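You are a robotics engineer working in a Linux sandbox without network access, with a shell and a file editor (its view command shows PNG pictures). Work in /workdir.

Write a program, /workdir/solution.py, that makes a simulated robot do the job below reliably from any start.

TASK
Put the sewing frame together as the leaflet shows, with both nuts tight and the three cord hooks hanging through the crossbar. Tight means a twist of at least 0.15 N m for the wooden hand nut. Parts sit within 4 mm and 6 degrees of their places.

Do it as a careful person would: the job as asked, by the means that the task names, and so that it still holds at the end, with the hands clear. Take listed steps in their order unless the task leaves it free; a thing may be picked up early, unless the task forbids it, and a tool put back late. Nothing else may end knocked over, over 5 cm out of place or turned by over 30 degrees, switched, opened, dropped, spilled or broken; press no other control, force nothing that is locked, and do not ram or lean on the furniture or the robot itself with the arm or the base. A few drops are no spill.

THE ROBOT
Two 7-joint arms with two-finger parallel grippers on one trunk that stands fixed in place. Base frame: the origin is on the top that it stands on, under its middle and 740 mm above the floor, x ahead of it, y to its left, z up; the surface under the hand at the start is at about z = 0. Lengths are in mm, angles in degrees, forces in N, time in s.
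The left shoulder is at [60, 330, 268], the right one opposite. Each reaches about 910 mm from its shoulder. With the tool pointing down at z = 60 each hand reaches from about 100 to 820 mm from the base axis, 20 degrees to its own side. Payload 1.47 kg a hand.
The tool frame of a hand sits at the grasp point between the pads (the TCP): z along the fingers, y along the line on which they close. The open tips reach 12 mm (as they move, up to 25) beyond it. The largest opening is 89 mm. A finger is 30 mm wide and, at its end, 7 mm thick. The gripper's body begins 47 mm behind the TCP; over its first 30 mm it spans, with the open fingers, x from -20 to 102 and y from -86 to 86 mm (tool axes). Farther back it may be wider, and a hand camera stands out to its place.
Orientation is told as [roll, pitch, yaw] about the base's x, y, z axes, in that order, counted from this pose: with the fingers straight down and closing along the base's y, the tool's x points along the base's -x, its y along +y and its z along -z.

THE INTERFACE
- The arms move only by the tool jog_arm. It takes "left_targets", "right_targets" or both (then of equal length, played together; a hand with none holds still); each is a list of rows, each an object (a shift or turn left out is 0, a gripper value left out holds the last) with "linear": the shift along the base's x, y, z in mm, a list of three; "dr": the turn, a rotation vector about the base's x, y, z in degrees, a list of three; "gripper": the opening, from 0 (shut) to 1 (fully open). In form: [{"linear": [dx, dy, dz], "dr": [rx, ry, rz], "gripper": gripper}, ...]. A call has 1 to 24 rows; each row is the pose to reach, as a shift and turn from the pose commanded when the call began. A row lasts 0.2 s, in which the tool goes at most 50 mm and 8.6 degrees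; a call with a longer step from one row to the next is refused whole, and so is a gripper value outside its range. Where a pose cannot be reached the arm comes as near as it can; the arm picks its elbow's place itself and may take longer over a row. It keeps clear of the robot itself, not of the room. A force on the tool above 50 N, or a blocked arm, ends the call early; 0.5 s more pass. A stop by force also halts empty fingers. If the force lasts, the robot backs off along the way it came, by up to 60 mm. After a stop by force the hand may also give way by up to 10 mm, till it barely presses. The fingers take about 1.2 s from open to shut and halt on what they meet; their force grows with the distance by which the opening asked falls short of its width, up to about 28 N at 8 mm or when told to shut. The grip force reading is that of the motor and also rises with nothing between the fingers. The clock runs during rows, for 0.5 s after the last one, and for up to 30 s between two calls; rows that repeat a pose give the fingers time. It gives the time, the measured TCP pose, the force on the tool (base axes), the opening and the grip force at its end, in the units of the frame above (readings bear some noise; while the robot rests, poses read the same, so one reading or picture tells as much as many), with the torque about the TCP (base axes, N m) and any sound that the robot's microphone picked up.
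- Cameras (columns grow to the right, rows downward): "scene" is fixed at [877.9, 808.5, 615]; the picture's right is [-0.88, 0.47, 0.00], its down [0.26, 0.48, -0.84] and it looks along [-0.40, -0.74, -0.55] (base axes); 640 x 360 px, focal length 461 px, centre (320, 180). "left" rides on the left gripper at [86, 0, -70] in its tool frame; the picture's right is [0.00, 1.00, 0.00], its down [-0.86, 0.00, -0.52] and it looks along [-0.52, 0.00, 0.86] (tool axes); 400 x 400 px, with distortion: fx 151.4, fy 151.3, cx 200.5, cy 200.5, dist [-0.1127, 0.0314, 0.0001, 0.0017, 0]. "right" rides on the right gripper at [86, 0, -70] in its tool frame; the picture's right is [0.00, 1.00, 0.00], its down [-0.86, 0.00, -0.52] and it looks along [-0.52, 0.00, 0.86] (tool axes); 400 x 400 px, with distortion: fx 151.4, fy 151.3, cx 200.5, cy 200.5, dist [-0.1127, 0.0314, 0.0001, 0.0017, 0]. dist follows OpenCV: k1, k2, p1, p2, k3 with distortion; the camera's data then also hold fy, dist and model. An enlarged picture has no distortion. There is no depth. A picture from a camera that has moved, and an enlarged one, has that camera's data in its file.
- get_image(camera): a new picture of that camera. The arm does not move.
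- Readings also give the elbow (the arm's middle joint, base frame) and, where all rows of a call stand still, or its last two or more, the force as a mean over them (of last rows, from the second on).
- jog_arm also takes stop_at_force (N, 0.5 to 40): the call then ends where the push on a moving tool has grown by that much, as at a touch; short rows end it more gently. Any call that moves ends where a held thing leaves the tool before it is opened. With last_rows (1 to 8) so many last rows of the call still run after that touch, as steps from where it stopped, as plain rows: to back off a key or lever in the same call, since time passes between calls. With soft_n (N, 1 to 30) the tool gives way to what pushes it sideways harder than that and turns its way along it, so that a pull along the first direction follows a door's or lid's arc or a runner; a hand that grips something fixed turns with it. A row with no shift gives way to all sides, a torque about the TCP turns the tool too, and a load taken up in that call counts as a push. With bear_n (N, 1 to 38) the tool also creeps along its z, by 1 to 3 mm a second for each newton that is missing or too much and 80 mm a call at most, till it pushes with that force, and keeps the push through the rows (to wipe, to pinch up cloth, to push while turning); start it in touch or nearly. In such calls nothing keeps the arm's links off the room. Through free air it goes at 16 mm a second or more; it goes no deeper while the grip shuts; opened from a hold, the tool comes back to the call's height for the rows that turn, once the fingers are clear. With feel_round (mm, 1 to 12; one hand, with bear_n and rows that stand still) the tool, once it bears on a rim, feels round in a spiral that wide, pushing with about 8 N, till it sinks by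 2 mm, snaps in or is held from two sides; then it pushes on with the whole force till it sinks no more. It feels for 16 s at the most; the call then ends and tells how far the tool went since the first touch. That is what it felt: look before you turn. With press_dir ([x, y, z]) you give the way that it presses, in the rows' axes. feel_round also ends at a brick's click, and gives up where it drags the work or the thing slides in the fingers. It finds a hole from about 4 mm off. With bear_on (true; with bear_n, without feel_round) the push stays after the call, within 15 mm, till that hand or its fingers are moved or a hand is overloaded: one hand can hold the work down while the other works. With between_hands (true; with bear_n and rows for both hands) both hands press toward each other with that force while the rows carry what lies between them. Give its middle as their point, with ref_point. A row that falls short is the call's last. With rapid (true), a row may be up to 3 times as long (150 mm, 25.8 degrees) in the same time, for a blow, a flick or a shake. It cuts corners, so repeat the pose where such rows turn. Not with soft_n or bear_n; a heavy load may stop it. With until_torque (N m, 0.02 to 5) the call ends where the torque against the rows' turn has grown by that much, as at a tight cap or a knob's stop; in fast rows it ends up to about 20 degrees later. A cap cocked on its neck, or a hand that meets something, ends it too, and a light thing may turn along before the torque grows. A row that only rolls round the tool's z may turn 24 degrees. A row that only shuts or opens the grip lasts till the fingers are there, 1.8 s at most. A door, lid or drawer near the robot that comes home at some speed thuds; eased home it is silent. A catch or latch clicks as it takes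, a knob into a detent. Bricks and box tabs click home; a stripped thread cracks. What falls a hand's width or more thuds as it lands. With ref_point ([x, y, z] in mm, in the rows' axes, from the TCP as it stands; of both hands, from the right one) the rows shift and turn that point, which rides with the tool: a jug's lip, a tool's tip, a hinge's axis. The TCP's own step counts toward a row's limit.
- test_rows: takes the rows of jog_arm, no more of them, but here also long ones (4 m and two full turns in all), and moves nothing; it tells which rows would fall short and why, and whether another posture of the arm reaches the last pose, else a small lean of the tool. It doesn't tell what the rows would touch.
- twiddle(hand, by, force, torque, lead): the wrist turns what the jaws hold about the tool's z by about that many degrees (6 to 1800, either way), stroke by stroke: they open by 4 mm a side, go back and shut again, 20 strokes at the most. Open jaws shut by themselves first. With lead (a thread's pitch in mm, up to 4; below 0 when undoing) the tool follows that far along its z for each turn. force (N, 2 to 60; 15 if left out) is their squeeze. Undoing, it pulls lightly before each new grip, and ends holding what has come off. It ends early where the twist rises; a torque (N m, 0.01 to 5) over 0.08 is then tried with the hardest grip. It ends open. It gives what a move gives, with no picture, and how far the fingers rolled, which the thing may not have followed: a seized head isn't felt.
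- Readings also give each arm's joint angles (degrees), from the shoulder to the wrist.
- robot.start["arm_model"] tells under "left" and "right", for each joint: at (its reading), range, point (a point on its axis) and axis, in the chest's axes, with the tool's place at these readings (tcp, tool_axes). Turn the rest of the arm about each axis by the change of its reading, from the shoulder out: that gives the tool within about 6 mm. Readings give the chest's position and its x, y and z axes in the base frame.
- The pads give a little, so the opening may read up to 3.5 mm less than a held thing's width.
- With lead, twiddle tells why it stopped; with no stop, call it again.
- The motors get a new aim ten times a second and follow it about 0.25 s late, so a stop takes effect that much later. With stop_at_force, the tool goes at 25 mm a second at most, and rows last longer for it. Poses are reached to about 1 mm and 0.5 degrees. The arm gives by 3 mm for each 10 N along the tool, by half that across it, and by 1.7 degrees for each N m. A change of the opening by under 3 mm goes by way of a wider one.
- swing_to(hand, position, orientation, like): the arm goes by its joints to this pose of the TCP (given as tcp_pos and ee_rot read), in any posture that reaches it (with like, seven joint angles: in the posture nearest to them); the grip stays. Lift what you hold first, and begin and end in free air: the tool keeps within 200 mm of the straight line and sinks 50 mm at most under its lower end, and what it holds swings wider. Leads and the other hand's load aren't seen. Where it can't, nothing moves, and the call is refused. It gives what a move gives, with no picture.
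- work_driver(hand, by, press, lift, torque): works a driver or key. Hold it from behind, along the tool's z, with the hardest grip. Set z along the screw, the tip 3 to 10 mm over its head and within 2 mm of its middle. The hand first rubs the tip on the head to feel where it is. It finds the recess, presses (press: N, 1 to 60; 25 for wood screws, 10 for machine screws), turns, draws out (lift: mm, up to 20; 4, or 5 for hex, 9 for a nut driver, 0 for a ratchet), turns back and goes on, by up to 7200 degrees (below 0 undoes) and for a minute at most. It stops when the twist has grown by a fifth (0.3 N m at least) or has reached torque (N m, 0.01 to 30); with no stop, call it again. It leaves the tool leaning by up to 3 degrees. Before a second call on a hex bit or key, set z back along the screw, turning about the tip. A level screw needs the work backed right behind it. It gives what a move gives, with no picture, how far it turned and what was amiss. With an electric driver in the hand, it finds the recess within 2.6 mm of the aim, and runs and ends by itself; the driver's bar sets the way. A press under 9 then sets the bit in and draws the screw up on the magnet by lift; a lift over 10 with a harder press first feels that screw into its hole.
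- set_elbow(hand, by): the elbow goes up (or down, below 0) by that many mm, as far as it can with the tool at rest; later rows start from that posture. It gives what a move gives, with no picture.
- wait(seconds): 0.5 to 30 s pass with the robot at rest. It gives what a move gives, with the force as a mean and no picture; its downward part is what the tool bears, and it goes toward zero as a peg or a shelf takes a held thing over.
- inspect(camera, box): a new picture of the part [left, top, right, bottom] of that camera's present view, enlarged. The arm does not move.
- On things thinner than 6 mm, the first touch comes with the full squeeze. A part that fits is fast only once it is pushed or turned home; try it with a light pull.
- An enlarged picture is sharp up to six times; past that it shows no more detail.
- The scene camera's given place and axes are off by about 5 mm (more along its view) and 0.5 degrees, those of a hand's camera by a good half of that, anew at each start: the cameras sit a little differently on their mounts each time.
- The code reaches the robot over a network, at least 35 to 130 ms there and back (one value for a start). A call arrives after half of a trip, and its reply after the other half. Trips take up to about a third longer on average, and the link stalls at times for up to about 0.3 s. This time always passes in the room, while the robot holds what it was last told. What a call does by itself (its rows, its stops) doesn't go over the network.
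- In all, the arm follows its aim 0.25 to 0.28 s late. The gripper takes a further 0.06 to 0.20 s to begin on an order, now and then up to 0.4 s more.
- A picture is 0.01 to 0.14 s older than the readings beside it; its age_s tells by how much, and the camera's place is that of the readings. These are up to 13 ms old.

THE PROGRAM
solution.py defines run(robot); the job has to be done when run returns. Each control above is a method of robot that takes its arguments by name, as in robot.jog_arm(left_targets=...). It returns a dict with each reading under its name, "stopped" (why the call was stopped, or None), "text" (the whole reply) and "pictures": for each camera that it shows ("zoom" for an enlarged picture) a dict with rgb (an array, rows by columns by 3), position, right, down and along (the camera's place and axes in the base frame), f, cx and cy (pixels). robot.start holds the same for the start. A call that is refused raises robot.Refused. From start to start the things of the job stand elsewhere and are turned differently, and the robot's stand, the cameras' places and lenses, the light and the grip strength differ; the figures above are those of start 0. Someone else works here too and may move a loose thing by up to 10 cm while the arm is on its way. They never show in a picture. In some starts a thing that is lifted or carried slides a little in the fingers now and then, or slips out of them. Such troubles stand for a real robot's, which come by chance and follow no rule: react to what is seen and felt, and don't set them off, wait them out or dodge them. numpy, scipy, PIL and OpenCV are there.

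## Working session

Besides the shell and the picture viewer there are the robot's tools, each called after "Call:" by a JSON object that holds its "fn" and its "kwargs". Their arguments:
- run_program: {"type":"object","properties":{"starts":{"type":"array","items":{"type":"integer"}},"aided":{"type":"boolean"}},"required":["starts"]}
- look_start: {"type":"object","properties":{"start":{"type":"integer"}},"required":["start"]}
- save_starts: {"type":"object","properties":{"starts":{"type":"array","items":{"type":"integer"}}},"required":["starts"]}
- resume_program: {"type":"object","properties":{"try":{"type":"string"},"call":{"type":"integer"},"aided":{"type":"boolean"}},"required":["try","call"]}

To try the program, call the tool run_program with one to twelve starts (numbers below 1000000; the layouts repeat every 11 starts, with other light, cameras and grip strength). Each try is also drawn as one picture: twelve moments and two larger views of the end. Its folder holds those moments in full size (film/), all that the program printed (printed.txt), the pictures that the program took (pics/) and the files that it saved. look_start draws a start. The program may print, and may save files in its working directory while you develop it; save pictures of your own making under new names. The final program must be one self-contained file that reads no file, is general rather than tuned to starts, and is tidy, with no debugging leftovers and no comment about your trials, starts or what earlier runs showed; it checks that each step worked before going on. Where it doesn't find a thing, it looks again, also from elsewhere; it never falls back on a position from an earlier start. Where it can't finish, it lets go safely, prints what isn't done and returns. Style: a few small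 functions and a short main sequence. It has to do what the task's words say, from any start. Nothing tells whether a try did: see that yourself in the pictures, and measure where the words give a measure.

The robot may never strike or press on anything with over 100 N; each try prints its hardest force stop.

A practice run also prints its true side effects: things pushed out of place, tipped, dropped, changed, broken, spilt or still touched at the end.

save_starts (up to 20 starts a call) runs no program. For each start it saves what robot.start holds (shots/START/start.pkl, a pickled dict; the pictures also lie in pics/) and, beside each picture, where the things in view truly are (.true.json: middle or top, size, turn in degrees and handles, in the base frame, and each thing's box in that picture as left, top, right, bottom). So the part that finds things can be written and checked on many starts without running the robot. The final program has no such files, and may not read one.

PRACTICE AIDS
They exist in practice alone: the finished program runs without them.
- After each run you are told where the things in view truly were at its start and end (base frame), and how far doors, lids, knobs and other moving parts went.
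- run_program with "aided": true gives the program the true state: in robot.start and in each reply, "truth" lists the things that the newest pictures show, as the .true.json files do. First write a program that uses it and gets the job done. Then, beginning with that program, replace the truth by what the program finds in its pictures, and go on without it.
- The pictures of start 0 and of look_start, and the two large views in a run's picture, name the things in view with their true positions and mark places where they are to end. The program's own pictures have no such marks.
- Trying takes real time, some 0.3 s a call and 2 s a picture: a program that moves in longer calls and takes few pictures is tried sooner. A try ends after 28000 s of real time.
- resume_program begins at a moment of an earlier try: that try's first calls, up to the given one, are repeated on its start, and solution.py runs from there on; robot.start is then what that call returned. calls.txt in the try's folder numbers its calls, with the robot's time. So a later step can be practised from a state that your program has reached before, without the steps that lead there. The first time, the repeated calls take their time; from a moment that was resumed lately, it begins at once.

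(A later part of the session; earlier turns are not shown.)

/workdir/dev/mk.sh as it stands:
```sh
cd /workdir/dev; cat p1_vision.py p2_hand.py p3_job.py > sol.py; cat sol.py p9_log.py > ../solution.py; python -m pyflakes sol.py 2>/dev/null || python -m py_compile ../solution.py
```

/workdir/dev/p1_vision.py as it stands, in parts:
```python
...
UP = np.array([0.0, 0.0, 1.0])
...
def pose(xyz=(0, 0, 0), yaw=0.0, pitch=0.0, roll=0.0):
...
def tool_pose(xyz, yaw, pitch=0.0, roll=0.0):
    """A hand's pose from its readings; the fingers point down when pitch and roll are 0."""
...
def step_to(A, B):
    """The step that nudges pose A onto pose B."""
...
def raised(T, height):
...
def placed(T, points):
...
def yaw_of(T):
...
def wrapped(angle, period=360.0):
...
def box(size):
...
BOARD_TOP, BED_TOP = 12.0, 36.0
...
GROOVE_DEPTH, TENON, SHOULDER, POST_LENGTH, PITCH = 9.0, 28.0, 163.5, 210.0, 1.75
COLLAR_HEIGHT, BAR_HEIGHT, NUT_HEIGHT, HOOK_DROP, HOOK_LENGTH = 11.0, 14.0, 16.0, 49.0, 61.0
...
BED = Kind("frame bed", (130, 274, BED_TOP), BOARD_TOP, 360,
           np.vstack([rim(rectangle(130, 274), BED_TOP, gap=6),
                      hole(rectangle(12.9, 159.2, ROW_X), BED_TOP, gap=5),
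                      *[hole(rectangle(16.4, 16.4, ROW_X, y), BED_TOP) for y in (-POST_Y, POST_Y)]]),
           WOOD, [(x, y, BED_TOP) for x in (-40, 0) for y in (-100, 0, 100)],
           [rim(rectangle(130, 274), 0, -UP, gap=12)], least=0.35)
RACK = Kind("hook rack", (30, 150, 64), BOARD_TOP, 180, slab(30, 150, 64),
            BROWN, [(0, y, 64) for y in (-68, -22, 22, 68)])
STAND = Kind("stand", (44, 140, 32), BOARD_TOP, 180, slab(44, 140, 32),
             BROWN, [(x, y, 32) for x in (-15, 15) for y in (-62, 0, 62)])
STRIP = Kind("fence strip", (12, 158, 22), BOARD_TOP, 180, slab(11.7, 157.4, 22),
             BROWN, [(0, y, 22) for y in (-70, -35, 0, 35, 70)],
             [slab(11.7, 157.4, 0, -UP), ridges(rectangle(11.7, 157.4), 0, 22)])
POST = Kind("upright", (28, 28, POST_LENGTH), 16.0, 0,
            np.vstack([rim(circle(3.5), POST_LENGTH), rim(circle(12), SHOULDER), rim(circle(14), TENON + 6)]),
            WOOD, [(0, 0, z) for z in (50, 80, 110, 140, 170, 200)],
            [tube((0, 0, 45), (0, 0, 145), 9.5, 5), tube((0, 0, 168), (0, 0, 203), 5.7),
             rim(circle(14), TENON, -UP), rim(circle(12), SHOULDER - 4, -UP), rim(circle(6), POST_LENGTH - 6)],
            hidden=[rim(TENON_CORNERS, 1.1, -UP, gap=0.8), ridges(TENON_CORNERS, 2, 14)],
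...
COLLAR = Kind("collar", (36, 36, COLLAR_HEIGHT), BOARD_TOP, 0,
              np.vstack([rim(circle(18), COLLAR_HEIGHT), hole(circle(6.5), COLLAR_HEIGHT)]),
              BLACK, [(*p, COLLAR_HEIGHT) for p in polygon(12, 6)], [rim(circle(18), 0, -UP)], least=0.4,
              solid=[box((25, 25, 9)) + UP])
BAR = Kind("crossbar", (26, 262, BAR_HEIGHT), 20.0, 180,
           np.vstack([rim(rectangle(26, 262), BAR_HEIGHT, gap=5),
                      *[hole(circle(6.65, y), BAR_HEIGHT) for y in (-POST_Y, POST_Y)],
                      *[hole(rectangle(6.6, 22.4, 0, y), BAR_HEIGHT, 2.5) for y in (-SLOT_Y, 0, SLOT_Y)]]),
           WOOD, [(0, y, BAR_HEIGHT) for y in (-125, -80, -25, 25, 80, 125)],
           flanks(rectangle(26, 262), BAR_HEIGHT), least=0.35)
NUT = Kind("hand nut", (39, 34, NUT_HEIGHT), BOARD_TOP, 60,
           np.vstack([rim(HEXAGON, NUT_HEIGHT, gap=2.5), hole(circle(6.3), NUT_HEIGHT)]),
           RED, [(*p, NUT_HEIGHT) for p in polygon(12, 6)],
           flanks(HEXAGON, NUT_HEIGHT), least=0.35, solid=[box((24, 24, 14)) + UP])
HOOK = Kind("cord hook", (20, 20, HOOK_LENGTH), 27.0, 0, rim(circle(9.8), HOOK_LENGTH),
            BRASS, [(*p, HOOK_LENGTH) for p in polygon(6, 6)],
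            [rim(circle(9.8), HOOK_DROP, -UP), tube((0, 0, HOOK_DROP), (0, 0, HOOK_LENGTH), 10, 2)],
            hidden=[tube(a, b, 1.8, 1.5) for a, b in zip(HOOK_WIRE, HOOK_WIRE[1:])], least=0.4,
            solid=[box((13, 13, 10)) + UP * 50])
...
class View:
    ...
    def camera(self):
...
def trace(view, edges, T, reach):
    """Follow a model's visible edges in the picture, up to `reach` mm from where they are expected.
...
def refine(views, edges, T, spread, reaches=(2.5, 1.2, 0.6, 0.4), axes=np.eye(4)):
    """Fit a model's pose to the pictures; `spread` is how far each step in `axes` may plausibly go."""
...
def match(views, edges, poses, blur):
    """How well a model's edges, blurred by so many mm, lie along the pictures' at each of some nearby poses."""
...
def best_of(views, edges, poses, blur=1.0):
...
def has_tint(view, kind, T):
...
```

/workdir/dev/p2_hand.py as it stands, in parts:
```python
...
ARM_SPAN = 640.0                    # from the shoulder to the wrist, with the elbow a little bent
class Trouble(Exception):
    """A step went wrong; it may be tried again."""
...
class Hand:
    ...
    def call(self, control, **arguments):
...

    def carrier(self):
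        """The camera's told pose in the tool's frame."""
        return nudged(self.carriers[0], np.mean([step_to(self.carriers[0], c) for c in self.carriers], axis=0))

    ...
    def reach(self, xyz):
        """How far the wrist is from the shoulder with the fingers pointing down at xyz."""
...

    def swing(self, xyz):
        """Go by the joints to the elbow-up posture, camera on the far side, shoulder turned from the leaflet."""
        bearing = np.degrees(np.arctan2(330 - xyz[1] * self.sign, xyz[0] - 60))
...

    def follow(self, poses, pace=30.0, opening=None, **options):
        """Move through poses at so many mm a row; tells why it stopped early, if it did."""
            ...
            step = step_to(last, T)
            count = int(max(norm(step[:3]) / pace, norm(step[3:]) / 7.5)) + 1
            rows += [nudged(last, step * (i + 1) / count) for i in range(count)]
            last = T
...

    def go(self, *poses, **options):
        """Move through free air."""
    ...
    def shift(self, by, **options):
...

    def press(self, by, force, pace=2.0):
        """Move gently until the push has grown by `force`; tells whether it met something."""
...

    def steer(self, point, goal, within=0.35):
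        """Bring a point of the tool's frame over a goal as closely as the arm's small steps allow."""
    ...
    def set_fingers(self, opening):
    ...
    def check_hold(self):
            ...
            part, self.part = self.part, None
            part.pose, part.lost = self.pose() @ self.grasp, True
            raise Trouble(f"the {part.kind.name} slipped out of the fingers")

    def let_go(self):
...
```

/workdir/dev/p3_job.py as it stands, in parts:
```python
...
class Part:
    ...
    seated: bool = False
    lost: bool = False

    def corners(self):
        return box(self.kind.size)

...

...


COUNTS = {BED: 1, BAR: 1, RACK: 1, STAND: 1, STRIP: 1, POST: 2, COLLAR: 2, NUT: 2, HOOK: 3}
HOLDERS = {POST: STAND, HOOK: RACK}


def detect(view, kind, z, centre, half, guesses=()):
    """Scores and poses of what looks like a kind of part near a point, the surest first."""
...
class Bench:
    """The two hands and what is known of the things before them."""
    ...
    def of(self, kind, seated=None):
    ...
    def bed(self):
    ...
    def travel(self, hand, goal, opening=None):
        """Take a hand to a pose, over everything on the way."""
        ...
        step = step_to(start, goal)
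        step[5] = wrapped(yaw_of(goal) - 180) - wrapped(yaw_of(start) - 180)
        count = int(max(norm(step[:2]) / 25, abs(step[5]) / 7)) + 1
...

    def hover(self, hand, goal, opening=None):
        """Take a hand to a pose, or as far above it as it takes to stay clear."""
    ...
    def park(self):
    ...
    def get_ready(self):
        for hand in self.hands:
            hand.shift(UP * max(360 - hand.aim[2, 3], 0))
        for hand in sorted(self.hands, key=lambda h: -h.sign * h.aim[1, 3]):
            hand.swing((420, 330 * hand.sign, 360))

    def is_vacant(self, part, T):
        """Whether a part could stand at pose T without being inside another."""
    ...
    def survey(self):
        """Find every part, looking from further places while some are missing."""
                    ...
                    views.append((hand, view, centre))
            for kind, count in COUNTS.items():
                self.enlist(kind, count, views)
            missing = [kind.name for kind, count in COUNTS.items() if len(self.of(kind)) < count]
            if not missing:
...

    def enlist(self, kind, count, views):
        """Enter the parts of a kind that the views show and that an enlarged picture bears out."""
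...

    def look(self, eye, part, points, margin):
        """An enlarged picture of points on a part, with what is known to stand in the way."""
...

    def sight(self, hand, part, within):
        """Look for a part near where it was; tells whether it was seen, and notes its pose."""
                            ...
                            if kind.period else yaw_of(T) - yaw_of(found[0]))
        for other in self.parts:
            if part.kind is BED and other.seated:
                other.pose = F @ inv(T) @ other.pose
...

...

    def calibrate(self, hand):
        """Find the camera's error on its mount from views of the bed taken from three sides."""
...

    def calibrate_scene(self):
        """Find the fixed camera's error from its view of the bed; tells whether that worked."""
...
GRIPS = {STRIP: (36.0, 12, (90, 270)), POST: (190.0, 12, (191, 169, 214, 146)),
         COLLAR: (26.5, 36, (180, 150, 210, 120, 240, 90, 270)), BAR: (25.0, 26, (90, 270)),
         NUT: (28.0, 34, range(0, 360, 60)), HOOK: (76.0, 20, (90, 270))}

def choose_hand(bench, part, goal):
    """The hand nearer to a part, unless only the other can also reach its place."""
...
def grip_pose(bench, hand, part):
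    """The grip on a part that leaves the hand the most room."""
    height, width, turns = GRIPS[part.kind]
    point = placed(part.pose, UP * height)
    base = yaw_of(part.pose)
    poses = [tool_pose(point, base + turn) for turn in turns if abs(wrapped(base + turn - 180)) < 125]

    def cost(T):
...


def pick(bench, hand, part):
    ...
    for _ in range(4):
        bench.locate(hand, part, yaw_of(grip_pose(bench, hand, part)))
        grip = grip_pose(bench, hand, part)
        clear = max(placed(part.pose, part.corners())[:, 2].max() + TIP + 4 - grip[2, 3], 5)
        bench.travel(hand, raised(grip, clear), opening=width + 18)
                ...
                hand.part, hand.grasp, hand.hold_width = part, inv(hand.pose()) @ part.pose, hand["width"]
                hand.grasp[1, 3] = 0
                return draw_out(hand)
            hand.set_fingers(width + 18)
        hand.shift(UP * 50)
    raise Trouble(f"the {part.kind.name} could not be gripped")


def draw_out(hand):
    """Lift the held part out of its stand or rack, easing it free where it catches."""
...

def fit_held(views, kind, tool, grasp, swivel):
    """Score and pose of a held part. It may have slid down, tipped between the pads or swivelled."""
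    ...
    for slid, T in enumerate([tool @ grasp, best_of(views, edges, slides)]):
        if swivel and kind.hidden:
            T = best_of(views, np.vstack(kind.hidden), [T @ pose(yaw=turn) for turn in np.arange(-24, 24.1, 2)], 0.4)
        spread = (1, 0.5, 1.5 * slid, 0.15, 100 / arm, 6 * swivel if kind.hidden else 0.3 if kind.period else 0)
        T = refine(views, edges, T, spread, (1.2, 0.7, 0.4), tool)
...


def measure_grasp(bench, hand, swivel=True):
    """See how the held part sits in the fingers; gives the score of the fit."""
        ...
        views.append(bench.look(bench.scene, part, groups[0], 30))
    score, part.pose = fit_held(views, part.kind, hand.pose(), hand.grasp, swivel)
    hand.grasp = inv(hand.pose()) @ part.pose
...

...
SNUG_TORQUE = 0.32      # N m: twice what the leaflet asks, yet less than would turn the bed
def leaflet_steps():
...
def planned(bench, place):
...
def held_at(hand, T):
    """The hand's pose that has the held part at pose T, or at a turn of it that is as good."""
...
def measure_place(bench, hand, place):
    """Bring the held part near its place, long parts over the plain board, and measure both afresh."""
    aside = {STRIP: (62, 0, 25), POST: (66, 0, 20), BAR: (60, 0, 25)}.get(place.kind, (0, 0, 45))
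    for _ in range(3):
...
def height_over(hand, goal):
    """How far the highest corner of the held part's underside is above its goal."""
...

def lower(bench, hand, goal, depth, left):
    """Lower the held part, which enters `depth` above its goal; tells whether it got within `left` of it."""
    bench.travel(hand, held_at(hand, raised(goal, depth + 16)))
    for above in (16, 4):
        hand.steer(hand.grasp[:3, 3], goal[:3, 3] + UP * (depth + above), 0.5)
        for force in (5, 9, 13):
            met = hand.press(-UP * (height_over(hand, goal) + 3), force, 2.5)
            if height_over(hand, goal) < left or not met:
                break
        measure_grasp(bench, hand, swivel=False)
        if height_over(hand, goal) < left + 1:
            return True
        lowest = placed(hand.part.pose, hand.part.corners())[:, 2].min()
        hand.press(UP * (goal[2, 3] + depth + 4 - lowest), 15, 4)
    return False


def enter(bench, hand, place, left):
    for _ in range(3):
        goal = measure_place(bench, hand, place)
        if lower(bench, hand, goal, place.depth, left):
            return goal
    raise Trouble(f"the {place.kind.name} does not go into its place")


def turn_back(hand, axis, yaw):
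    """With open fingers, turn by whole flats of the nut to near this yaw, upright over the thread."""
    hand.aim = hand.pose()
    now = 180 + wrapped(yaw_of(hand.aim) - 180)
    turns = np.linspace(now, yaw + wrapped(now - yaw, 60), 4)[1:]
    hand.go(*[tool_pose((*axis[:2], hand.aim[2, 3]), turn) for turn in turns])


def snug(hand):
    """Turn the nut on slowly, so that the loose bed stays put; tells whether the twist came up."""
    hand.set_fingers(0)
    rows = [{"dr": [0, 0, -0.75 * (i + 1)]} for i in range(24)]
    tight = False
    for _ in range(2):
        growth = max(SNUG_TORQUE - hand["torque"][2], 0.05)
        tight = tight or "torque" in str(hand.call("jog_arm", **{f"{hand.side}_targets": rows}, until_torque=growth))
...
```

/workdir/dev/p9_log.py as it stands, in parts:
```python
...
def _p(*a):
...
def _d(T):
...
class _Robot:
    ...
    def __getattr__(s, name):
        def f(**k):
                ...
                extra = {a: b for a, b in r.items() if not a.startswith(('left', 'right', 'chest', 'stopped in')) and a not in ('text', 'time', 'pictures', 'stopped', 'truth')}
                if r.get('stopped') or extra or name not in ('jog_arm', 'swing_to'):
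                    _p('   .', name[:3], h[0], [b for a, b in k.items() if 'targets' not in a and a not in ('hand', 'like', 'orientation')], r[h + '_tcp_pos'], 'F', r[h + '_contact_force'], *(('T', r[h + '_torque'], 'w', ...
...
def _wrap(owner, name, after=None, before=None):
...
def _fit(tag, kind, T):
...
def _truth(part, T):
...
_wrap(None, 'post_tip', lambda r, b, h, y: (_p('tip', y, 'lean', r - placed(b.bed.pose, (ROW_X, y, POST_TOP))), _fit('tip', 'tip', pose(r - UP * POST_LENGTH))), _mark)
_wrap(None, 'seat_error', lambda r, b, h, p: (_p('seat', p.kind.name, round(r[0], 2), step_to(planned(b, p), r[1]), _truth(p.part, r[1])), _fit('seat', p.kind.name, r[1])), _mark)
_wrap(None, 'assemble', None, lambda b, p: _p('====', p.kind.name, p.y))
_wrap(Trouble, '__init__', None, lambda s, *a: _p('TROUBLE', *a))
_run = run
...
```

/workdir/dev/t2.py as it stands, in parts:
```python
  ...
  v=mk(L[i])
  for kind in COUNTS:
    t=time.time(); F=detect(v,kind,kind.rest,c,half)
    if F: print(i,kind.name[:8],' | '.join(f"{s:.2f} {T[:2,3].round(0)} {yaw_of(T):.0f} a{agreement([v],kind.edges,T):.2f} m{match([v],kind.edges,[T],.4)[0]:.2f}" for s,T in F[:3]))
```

View /workdir/v/a.png

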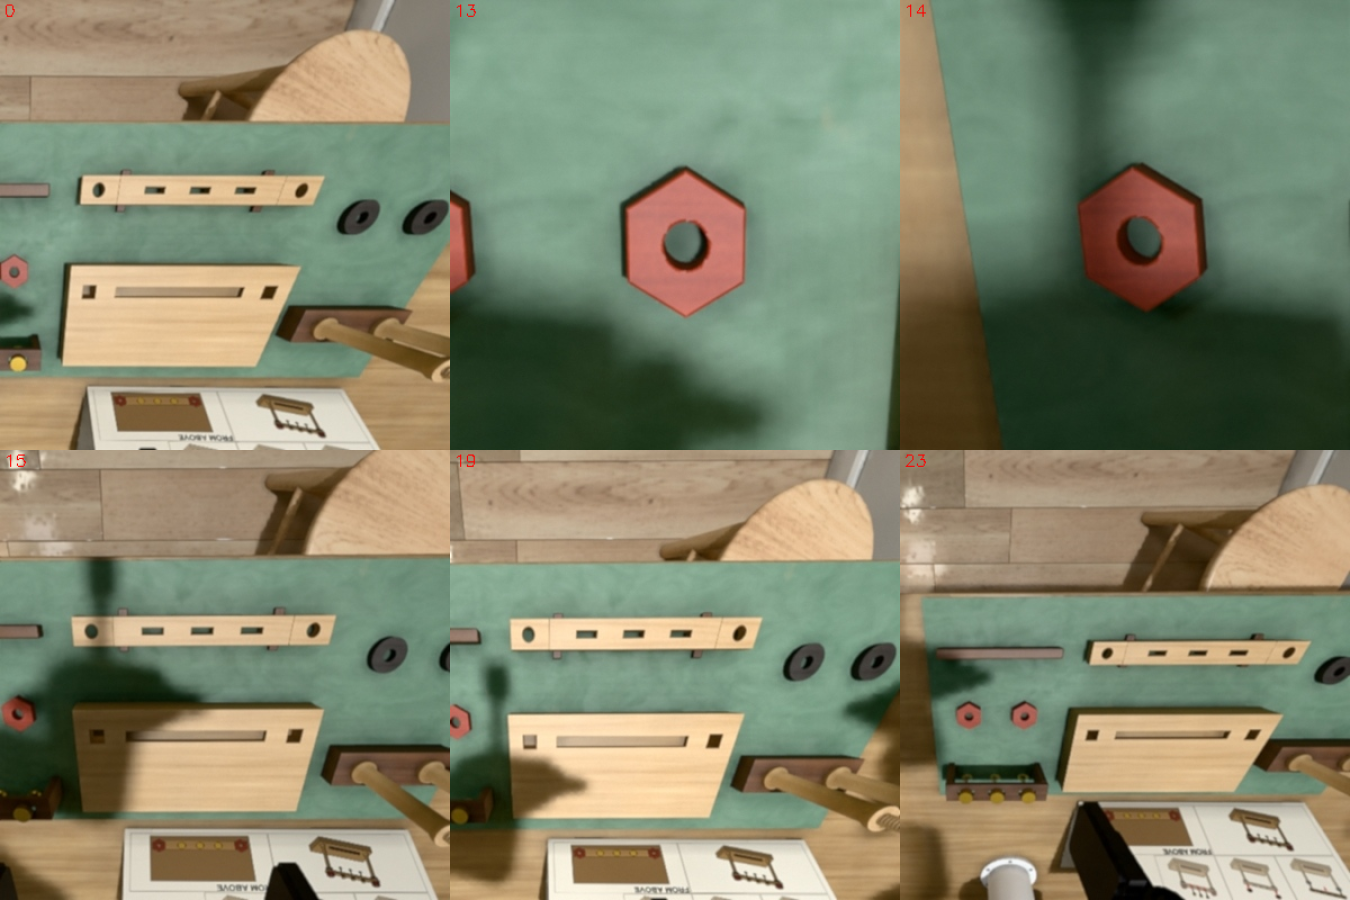

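```bash
cd /workdir/dev; mkdir -p old; cp p1_vision.py p2_hand.py p3_job.py p9_log.py old/; python - <<'E'
s=open('p2_hand.py').read()
s=s.replace('''    def carrier(self):
''','''    def yaw(self):
        """The hand's yaw, counted on from 180 the way its wrist has turned."""
        joints = self["joint angles"]
        rough = 180 + self.sign * (joints[6] - joints[0] - joints[2])
        return rough + wrapped(yaw_of(self.pose()) - rough)

    def carrier(self):
''')
s=s.replace('''            count = int(max(norm(step[:3]) / pace, norm(step[3:]) / 7.5)) + 1
''','''            spins = norm(step[:5]) + norm(T[:2, 2]) < 1e-6 and not self.part
            count = int(max(norm(step[:3]) / pace, norm(step[3:]) / (21 if spins else 7.5))) + 1
''')
s=s.replace('''    def press(self, by''','''    def rise(self, height):
        """Go straight up to this height from wherever the hand has stopped."""
        for _ in range(3):
            self.aim = self.pose()
            if not self.follow([raised(self.aim, max(height - self.aim[2, 3], 0))]):
                return

    def press(self, by''')
s=s.replace('''            part.pose, part.lost = self.pose() @ self.grasp, True
''','''            part.pose, part.lost = self.pose() @ self.grasp, True
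            self.set_fingers(50)
''')
open('p2_hand.py','w').write(s)

s=open('p3_job.py').read()
def between(a,b,new):
    global s
    i=s.index(a); j=s.index(b,i) if b else len(s); s=s[:i]+new+s[j:]
s=s.replace('''COUNTS = {BED: 1, BAR: 1, RACK: 1, STAND: 1, STRIP: 1, POST: 2, COLLAR: 2, NUT: 2, HOOK: 3}
HOLDERS = {POST: STAND, HOOK: RACK}
''','''COUNTS = {BED: 1, BAR: 1, RACK: 1, HOOK: 3, STAND: 1, POST: 2, STRIP: 1, COLLAR: 2, NUT: 2}
HOLDERS = {POST: STAND, HOOK: RACK}
CONTENTS = {holder: kind for kind, holder in HOLDERS.items()}
''')
s=s.replace("step[5] = wrapped(yaw_of(goal) - 180) - wrapped(yaw_of(start) - 180)","step[5] += 360 * round((180 + wrapped(yaw_of(goal) - 180) - hand.yaw() - step[5]) / 360)")
s=s.replace("            hand.shift(UP * max(360 - hand.aim[2, 3], 0))\n","            hand.rise(360)\n")
s=s.replace('''            for kind, count in COUNTS.items():
                self.enlist(kind, count, views)
''','''            for kind in COUNTS:
                self.enlist(kind, views)
''')
between("    def enlist(","    def look(",'''    def enlist(self, kind, views):
        """Enter the parts of a kind that the views show and that an enlarged picture bears out."""
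        count, holders = COUNTS[kind], self.of(HOLDERS.get(kind))
        if len(self.of(kind)) == count or kind in HOLDERS and not holders:
            return
        found = [(score, T, hand) for hand, view, centre in views
                 for score, T in (detect(view, kind, kind.rest, holders[0].pose[:3, 3], 80) if holders else
                                  detect(view, kind, kind.rest, centre, 250))]
        for _, T, hand in sorted(found, key=lambda f: -f[0])[:2 * count + 4]:
            part = Part(kind, T)
            if holders:
                part.pose = T @ pose(yaw=wrapped(yaw_of(holders[0].pose), 180))
                if not holders[0].heights(T[:3, 3], -5):
                    continue
            if len(self.of(kind)) < count and self.is_vacant(part, T) and self.sight(hand, part, 20):
                self.parts.append(part)
                if kind in CONTENTS:
                    self.enlist(CONTENTS[kind], views)
                    if not self.of(CONTENTS[kind]):
                        self.parts.remove(part)

''')
between("        for other in self.parts:\n            if part.kind is BED","    def calibrate(",'''        self.note(part, F)
        return True

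    def note(self, part, T):
        """Enter a part's new pose; what is built on the bed goes along with it."""
        for other in self.parts:
            if part.kind is BED and other.seated:
                other.pose = T @ inv(part.pose) @ other.pose
        part.pose, part.lost = T, False

    def locate(self, hand, part, yaw=180.0, height=70.0):
        """Measure a part's pose from above it, searching for it if it is not where it was."""
        for _ in range(3):
            if not part.lost:
                self.hover(hand, tool_pose(placed(part.pose, UP * (part.kind.size[2] + height)), yaw))
                if self.sight(hand, part, 15):
                    return
            self.search(hand, part)
        raise Trouble(f"the {part.kind.name} cannot be made out")

    def search(self, hand, part):
        """Find a part that was moved or dropped: on the board, on the table or on the bed."""
        kind, last, part.lost = part.kind, part.pose[:2, 3], True
        levels = [kind.rest] if kind is BED else {kind.rest, 0, BOARD_TOP, BOARD_TOP + BED_TOP}
        for aside in [(0, 0), (60, -70), (-30, 70), (0, -220), (0, 220)]:
            centre = np.r_[last + aside, BOARD_TOP]
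            self.hover(hand, tool_pose(hand.within_reach(centre + UP * 270), 180))
            view = self.look(hand, part, placed(pose(centre), box((240, 240, 0)) * (1.6 if kind is BED else 1)), 40)
            found = [f for z in levels for f in detect(view, kind, z, centre, 200) if self.is_vacant(part, f[1])]
            for _, T in sorted(found, key=lambda f: -f[0])[:3]:
                if self.pin_down(hand, part, T):
                    return
        raise Trouble(f"the {kind.name} is nowhere to be seen")

    def pin_down(self, hand, part, T):
        """Measure height and tilt of a part that seems to be at pose T, from two sides."""
        kind, views = part.kind, []
        for yaw in (135, 225):
            self.hover(hand, tool_pose(hand.within_reach(placed(T, UP * kind.size[2]) + UP * 110), yaw))
            views.append(self.look(hand, part, placed(T, part.corners()), 30))
        if kind is not BED:
            ray = T[:3, 3] - views[0].camera()[:3, 3]
            T = best_of(views, kind.edges, [pose(shift) @ T for shift in product(range(-12, 13, 2), repeat=3)], 1.0)
            T = refine(views, kind.edges, T, (5, 5, 5, 3, 3, 5 if kind.period else 0))
        if match(views, kind.edges, [T], 0.4)[0] < 0.45 and kind is not BED or not has_tint(views[0], kind, T):
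            return False
        if T[2, 2] > np.cos(np.radians(2.5)):
            T = pose(T[:3, 3], yaw_of(T))
        self.note(part, T if kind is not BED else T @ pose(yaw=0))
        return True

''')
s=s.replace("            ray = T[:3, 3] - views[0].camera()[:3, 3]\n","")
s=s.replace("self.note(part, T if kind is not BED else T @ pose(yaw=0))","self.note(part, T)")
s=s.replace("HOOK: (76.0, 20, (90, 270))}","HOOK: (76.0, 20, (101, 259))}")
s=s.replace('''    point = placed(part.pose, UP * height)
    base = yaw_of(part.pose)
    poses = [tool_pose(point, base + turn) for turn in turns if abs(wrapped(base + turn - 180)) < 125]
''','''    poses = [part.pose @ tool_pose(UP * height, turn) for turn in turns]
    poses = [T for T in poses if abs(wrapped(yaw_of(T) - 180)) < 125] or poses
''')
s=s.replace('''        bench.locate(hand, part, yaw_of(grip_pose(bench, hand, part)))
        grip = grip_pose(bench, hand, part)
''','''        bench.locate(hand, part, 180 if part.lost else yaw_of(grip_pose(bench, hand, part)))
        grip = grip_pose(bench, hand, part)
''')
s=s.replace('''                hand.grasp[1, 3] = 0
                return draw_out(hand)
            hand.set_fingers(width + 18)
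        hand.shift(UP * 50)
    raise Trouble(f"the {part.kind.name} could not be gripped")
''','''                hand.grasp[1, 3], part.home = 0, part.pose
                return draw_out(hand)
            hand.set_fingers(width + 18)
        hand.shift(UP * 50)
    part.lost = True
    raise Trouble(f"the {part.kind.name} could not be gripped")
''')
s=s.replace("    lost: bool = False\n","    lost: bool = False\n    home: np.ndarray = None     # where it was last picked up\n")
s=s.replace("def measure_grasp(bench, hand, swivel=True):","def measure_grasp(bench, hand):")
s=s.replace("fit_held(views, part.kind, hand.pose(), hand.grasp, swivel)","fit_held(views, part.kind, hand.pose(), hand.grasp)")
s=s.replace("def fit_held(views, kind, tool, grasp, swivel):","def fit_held(views, kind, tool, grasp):")
s=s.replace("if swivel and kind.hidden:","if kind.hidden:").replace("6 * swivel if kind.hidden","6 if kind.hidden")
s=s.replace("aside = {STRIP: (62, 0, 25), POST: (66, 0, 20), BAR: (60, 0, 25)}.get(place.kind, (0, 0, 45))","aside = {STRIP: (62, 0, 25), POST: (66, 0, 20), BAR: (60, 0, 25), HOOK: (62, 0, 30)}.get(place.kind, (0, 0, 45))")
between("def lower(",None,'''def lower(bench, hand, goal, depth, left):
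    """Lower the held part, which enters `depth` above its goal; tells whether it got within `left` of it."""
    bench.travel(hand, held_at(hand, raised(goal, depth + 16)))
    hand.steer(hand.grasp[:3, 3], goal[:3, 3] + UP * (depth + 16), 0.5)
    for force in (5, 8, 11):
        hand.press(-UP * (height_over(hand, goal) + 6), force, 2.5)
        if height_over(hand, goal) < left:
            return True
    hand.press(UP * (depth + 16 - height_over(hand, goal)), 15, 4)
    return False


def enter(bench, hand, place, offsets):
    """Try the held part in its place, measuring afresh and aiming a little aside after each miss."""
    for offset in offsets:
        goal = measure_place(bench, hand, place)
        if lower(bench, hand, goal @ pose((*offset, 0)), place.depth, place.depth - 4 if place.kind is NUT else 2.5):
            return goal
    raise Trouble(f"the {place.kind.name} does not go into its place")


def turn_back(hand, point, yaw):
    """With open fingers, stand upright at a point over the nut and turn by whole flats to near this yaw."""
    hand.aim, now = hand.pose(), hand.yaw()
    hand.go(*[tool_pose(point, turn) for turn in np.linspace(now, yaw + wrapped(now - yaw, 60), 4)])


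def snug(hand):
    """Turn the nut on slowly, so that the loose bed stays put; tells whether the twist came up."""
    hand.set_fingers(0)
    rows = [{"dr": [0, 0, -0.75 * (i + 1)]} for i in range(24)]
    tight = False
    for _ in range(2):
        growth = max(SNUG_TORQUE - hand["torque"][2], 0.05)
        tight = tight or "torque" in str(hand.call("jog_arm", **{f"{hand.side}_targets": rows}, until_torque=growth))
    hand.let_go()
    return tight


def tighten(hand, goal):
    """Run the nut down its thread, half a turn at a time, until it drags; then twist it tight."""
    height = height_over(hand, goal)
    hand.let_go()
    for stroke in range(24):
        point = placed(goal, UP * (GRIPS[NUT][0] + max(height - stroke * PITCH / 2, 0)))
        turn_back(hand, point, 255)
        if hand.call("twiddle", hand=hand.side, by=180, lead=PITCH, torque=0.05):
            turn_back(hand, point, 200)
            if snug(hand):
                return turn_back(hand, point, 180)
    raise Trouble("the hand nut does not draw tight")


def seat_error(bench, hand, place, part, goal):
    """Look at a part that was put at a goal; gives its height over that, or None if it is not there."""
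    kind = part.kind
    eyes = [hand, bench.scene] if kind in (STRIP, POST) else [hand]
    views = [bench.look(eye, part, placed(goal, part.corners()), 20) for eye in eyes]
    turns = np.arange(0, 60, 4) if kind is NUT else [0]
    fits = []
    for doubt, heights in [(0, [0]), (0.1, np.arange(3, place.depth + 3))]:
        T = best_of(views, kind.edges, [goal @ pose(UP * z, turn) for z, turn in product(heights, turns)])
        T = refine(views, kind.edges, T, (2, 2, 0.3, 1, 1, 3 if kind.period else 0))
        fits.append((match(views, kind.edges, [T], 0.4)[0] - doubt, T))
    score, part.pose = max(fits, key=lambda fit: fit[0])
    return part.pose[2, 3] - goal[2, 3] if score > 0.35 else None


def confirm(bench, hand, place, part, goal):
    """Make sure that a part sits in its place, with a second look from another side if need be."""
    for again in (False, True):
        if again:
            bench.hover(hand, tool_pose(placed(goal, (30, 0, part.kind.size[2] + 70)), 215))
        error = seat_error(bench, hand, place, part, goal)
        if error is not None and error < 2.5:
            part.pose, part.seated, place.part = goal, True, part
            return
    part.lost = error is None
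    raise Trouble(f"the {part.kind.name} does not sit in its place")


def assemble(bench, place, offsets):
    """Fetch a part for a place, unless one is in hand, and put it there."""
    hand = bench.active
    if not (hand and hand.part):
        part = min(bench.of(place.kind, seated=False),
                   key=lambda p: norm(p.pose[:2, 3] - planned(bench, place)[:2, 3]) - 1000 * p.lost)
        hand = choose_hand(bench, part, planned(bench, place))
        pick(bench, hand, part)
    part, goal = hand.part, enter(bench, hand, place, offsets)
    if place.kind is NUT:
        tighten(hand, goal)
    else:
        hand.let_go()
    hand.shift(UP * 55)
    confirm(bench, hand, place, part, goal)


def put_back(bench, hand):
    """Set the held part down where it was picked up."""
    part = hand.part
    depth = {POST: TENON, HOOK: HOOK_DROP}.get(part.kind, 0)
    for _ in range(3):
        if lower(bench, hand, part.home, depth, 12):
            break
        measure_grasp(bench, hand)
    part.pose = part.home
    hand.let_go()
    hand.shift(UP * 55)


def carry_out(bench, place):
    """Do one step of the leaflet, trying again after a mishap."""
    for offsets in [[(0, 0), (0, 0)], [(0, 0), (0, -0.9), (0, 0.9)], [(-0.9, 0), (0.9, 0)],
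                    [(0, 0), (-0.9, -0.9), (0.9, 0.9)], [(-0.9, 0.9), (0.9, -0.9)]]:
        try:
            return assemble(bench, place, offsets)
        except Trouble as trouble:
            print(f"Trying again: {trouble}")
            hand = bench.active
            hand.rise(hand.aim[2, 3] + 30)
            if hand.part and place.kind not in HOLDERS:
                put_back(bench, hand)
    raise Trouble(f"the {place.kind.name} could not be put in its place")


def run(robot):
    bench = Bench(robot)
    bench.get_ready()
    bench.survey()
    for hand in bench.hands[::-1]:
        bench.calibrate(hand)
    bench.park()
    bench.calibrate_scene()
    for place in leaflet_steps():
        carry_out(bench, place)
    bench.park()
''')
open('p3_job.py','w').write(s)
s=open('p2_hand.py').read()
s=s.replace('''    def swing(self''','''    def within_reach(self, xyz):
        """The point, drawn toward the hand's own side of the bench as far as the arm needs."""
        home = np.array([420, 330 * self.sign, xyz[2]])
        points = np.linspace((max(xyz[0], 350), *xyz[1:]), home, 30)
        return next((point for point in points if self.reach(point) < ARM_SPAN - 20), home)

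    def swing(self''')
open('p2_hand.py','w').write(s)
s=open('p9_log.py').read()
i=s.index("_wrap(None, 'seat_error'"); j=s.index("_wrap(Trouble")
s=s[:i]+'''_wrap(None, 'seat_error', lambda r, b, h, pl, p, g: (_p('seat', p.kind.name, r and round(r, 1), step_to(g, p.pose), _truth(p, p.pose)), _fit('seat', p.kind.name, p.pose)), _mark)
_wrap(None, 'assemble', None, lambda b, p, o: _p('====', p.kind.name, p.y, o))
_wrap(Bench, 'search', None, lambda b, h, p: _p('SEARCH', p.kind.name, _d(p.pose)))
_wrap(Bench, 'pin_down', lambda r, b, h, p, T: (_p('PIN', r, p.kind.name, _d(T), '->', _d(p.pose), _truth(p, p.pose)), _fit('pin', p.kind.name, p.pose if r else T)), _mark)
_wrap(None, 'put_back', None, lambda b, h: _p('PUTBACK'))
'''+s[j:]
s=s.replace("if r.get('stopped') or extra or name not in ('jog_arm', 'swing_to'):","if r.get('stopped') or set(extra) - {'fingers rolled', 'strokes'} or name not in ('jog_arm', 'swing_to', 'twiddle'):")
open('p9_log.py','w').write(s)
E
sh mk.sh; cat > /workdir/dev/rep.py <<'E'
import sys,re,glob,numpy as np
run=int(sys.argv[1]); only=sys.argv[2:]
for d in sorted(glob.glob(f'/workdir/runs/{run:03d}_start*'),key=lambda d:int(d.split('start')[1])):
    s=d.split('start')[1]
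    if only and s not in only: continue
    out=[];cur=None;odd=[];end=''
    for l in open(d+'/trace.txt'):
        l=l.rstrip()
        if '====' in l: cur=[l.split('====')[1].split()[0][:3],'',0,'']; out.append(cur)
        m=re.search(r'grasp .* ([\d.]+) moved \[(.*?)\](.*TRUE-est \[(.*?)\] yaw (\S+) tilt (\S+))?',l)
        if m:
            mv=np.array(m.group(2).split(),float); te=np.array(m.group(4).split(),float) if m.group(3) else np.zeros(3)
            if float(m.group(1))<0.42 or abs(mv[:3]).max()>2.5 or abs(mv[3:]).max()>4 or abs(te).max()>2.2: odd.append(l)
        if 'lowered False' in l: cur[3]+='F'
        if re.search(r'jog . \[(8|11)\]',l): cur[3]+='!'
        m=re.search(r'seat .*? (None|[\d.-]+) \[(.*?)\]',l)
        if m and (m.group(1)=='None' or np.abs(np.array(m.group(2).split(),float)[:3]).max()>2.4): odd.append(l)
        if re.search('TROUBLE|MISS|SEARCH|PIN|PUTBACK|scene False|left the tool|leant|blocked|sound|REFUSED|Error',l) and not l.startswith(('<run',' '*4+'raise')): odd.append(l)
        if 'end cpu' in l: end=l.split()[0]
    print('---',s,end,' '.join(f"{a}{d}" for a,b,c,d in out))
    for l in odd[:14]: print('  ',re.sub(r' +',' ',l)[:175])
E
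```

```text
(no output)
```

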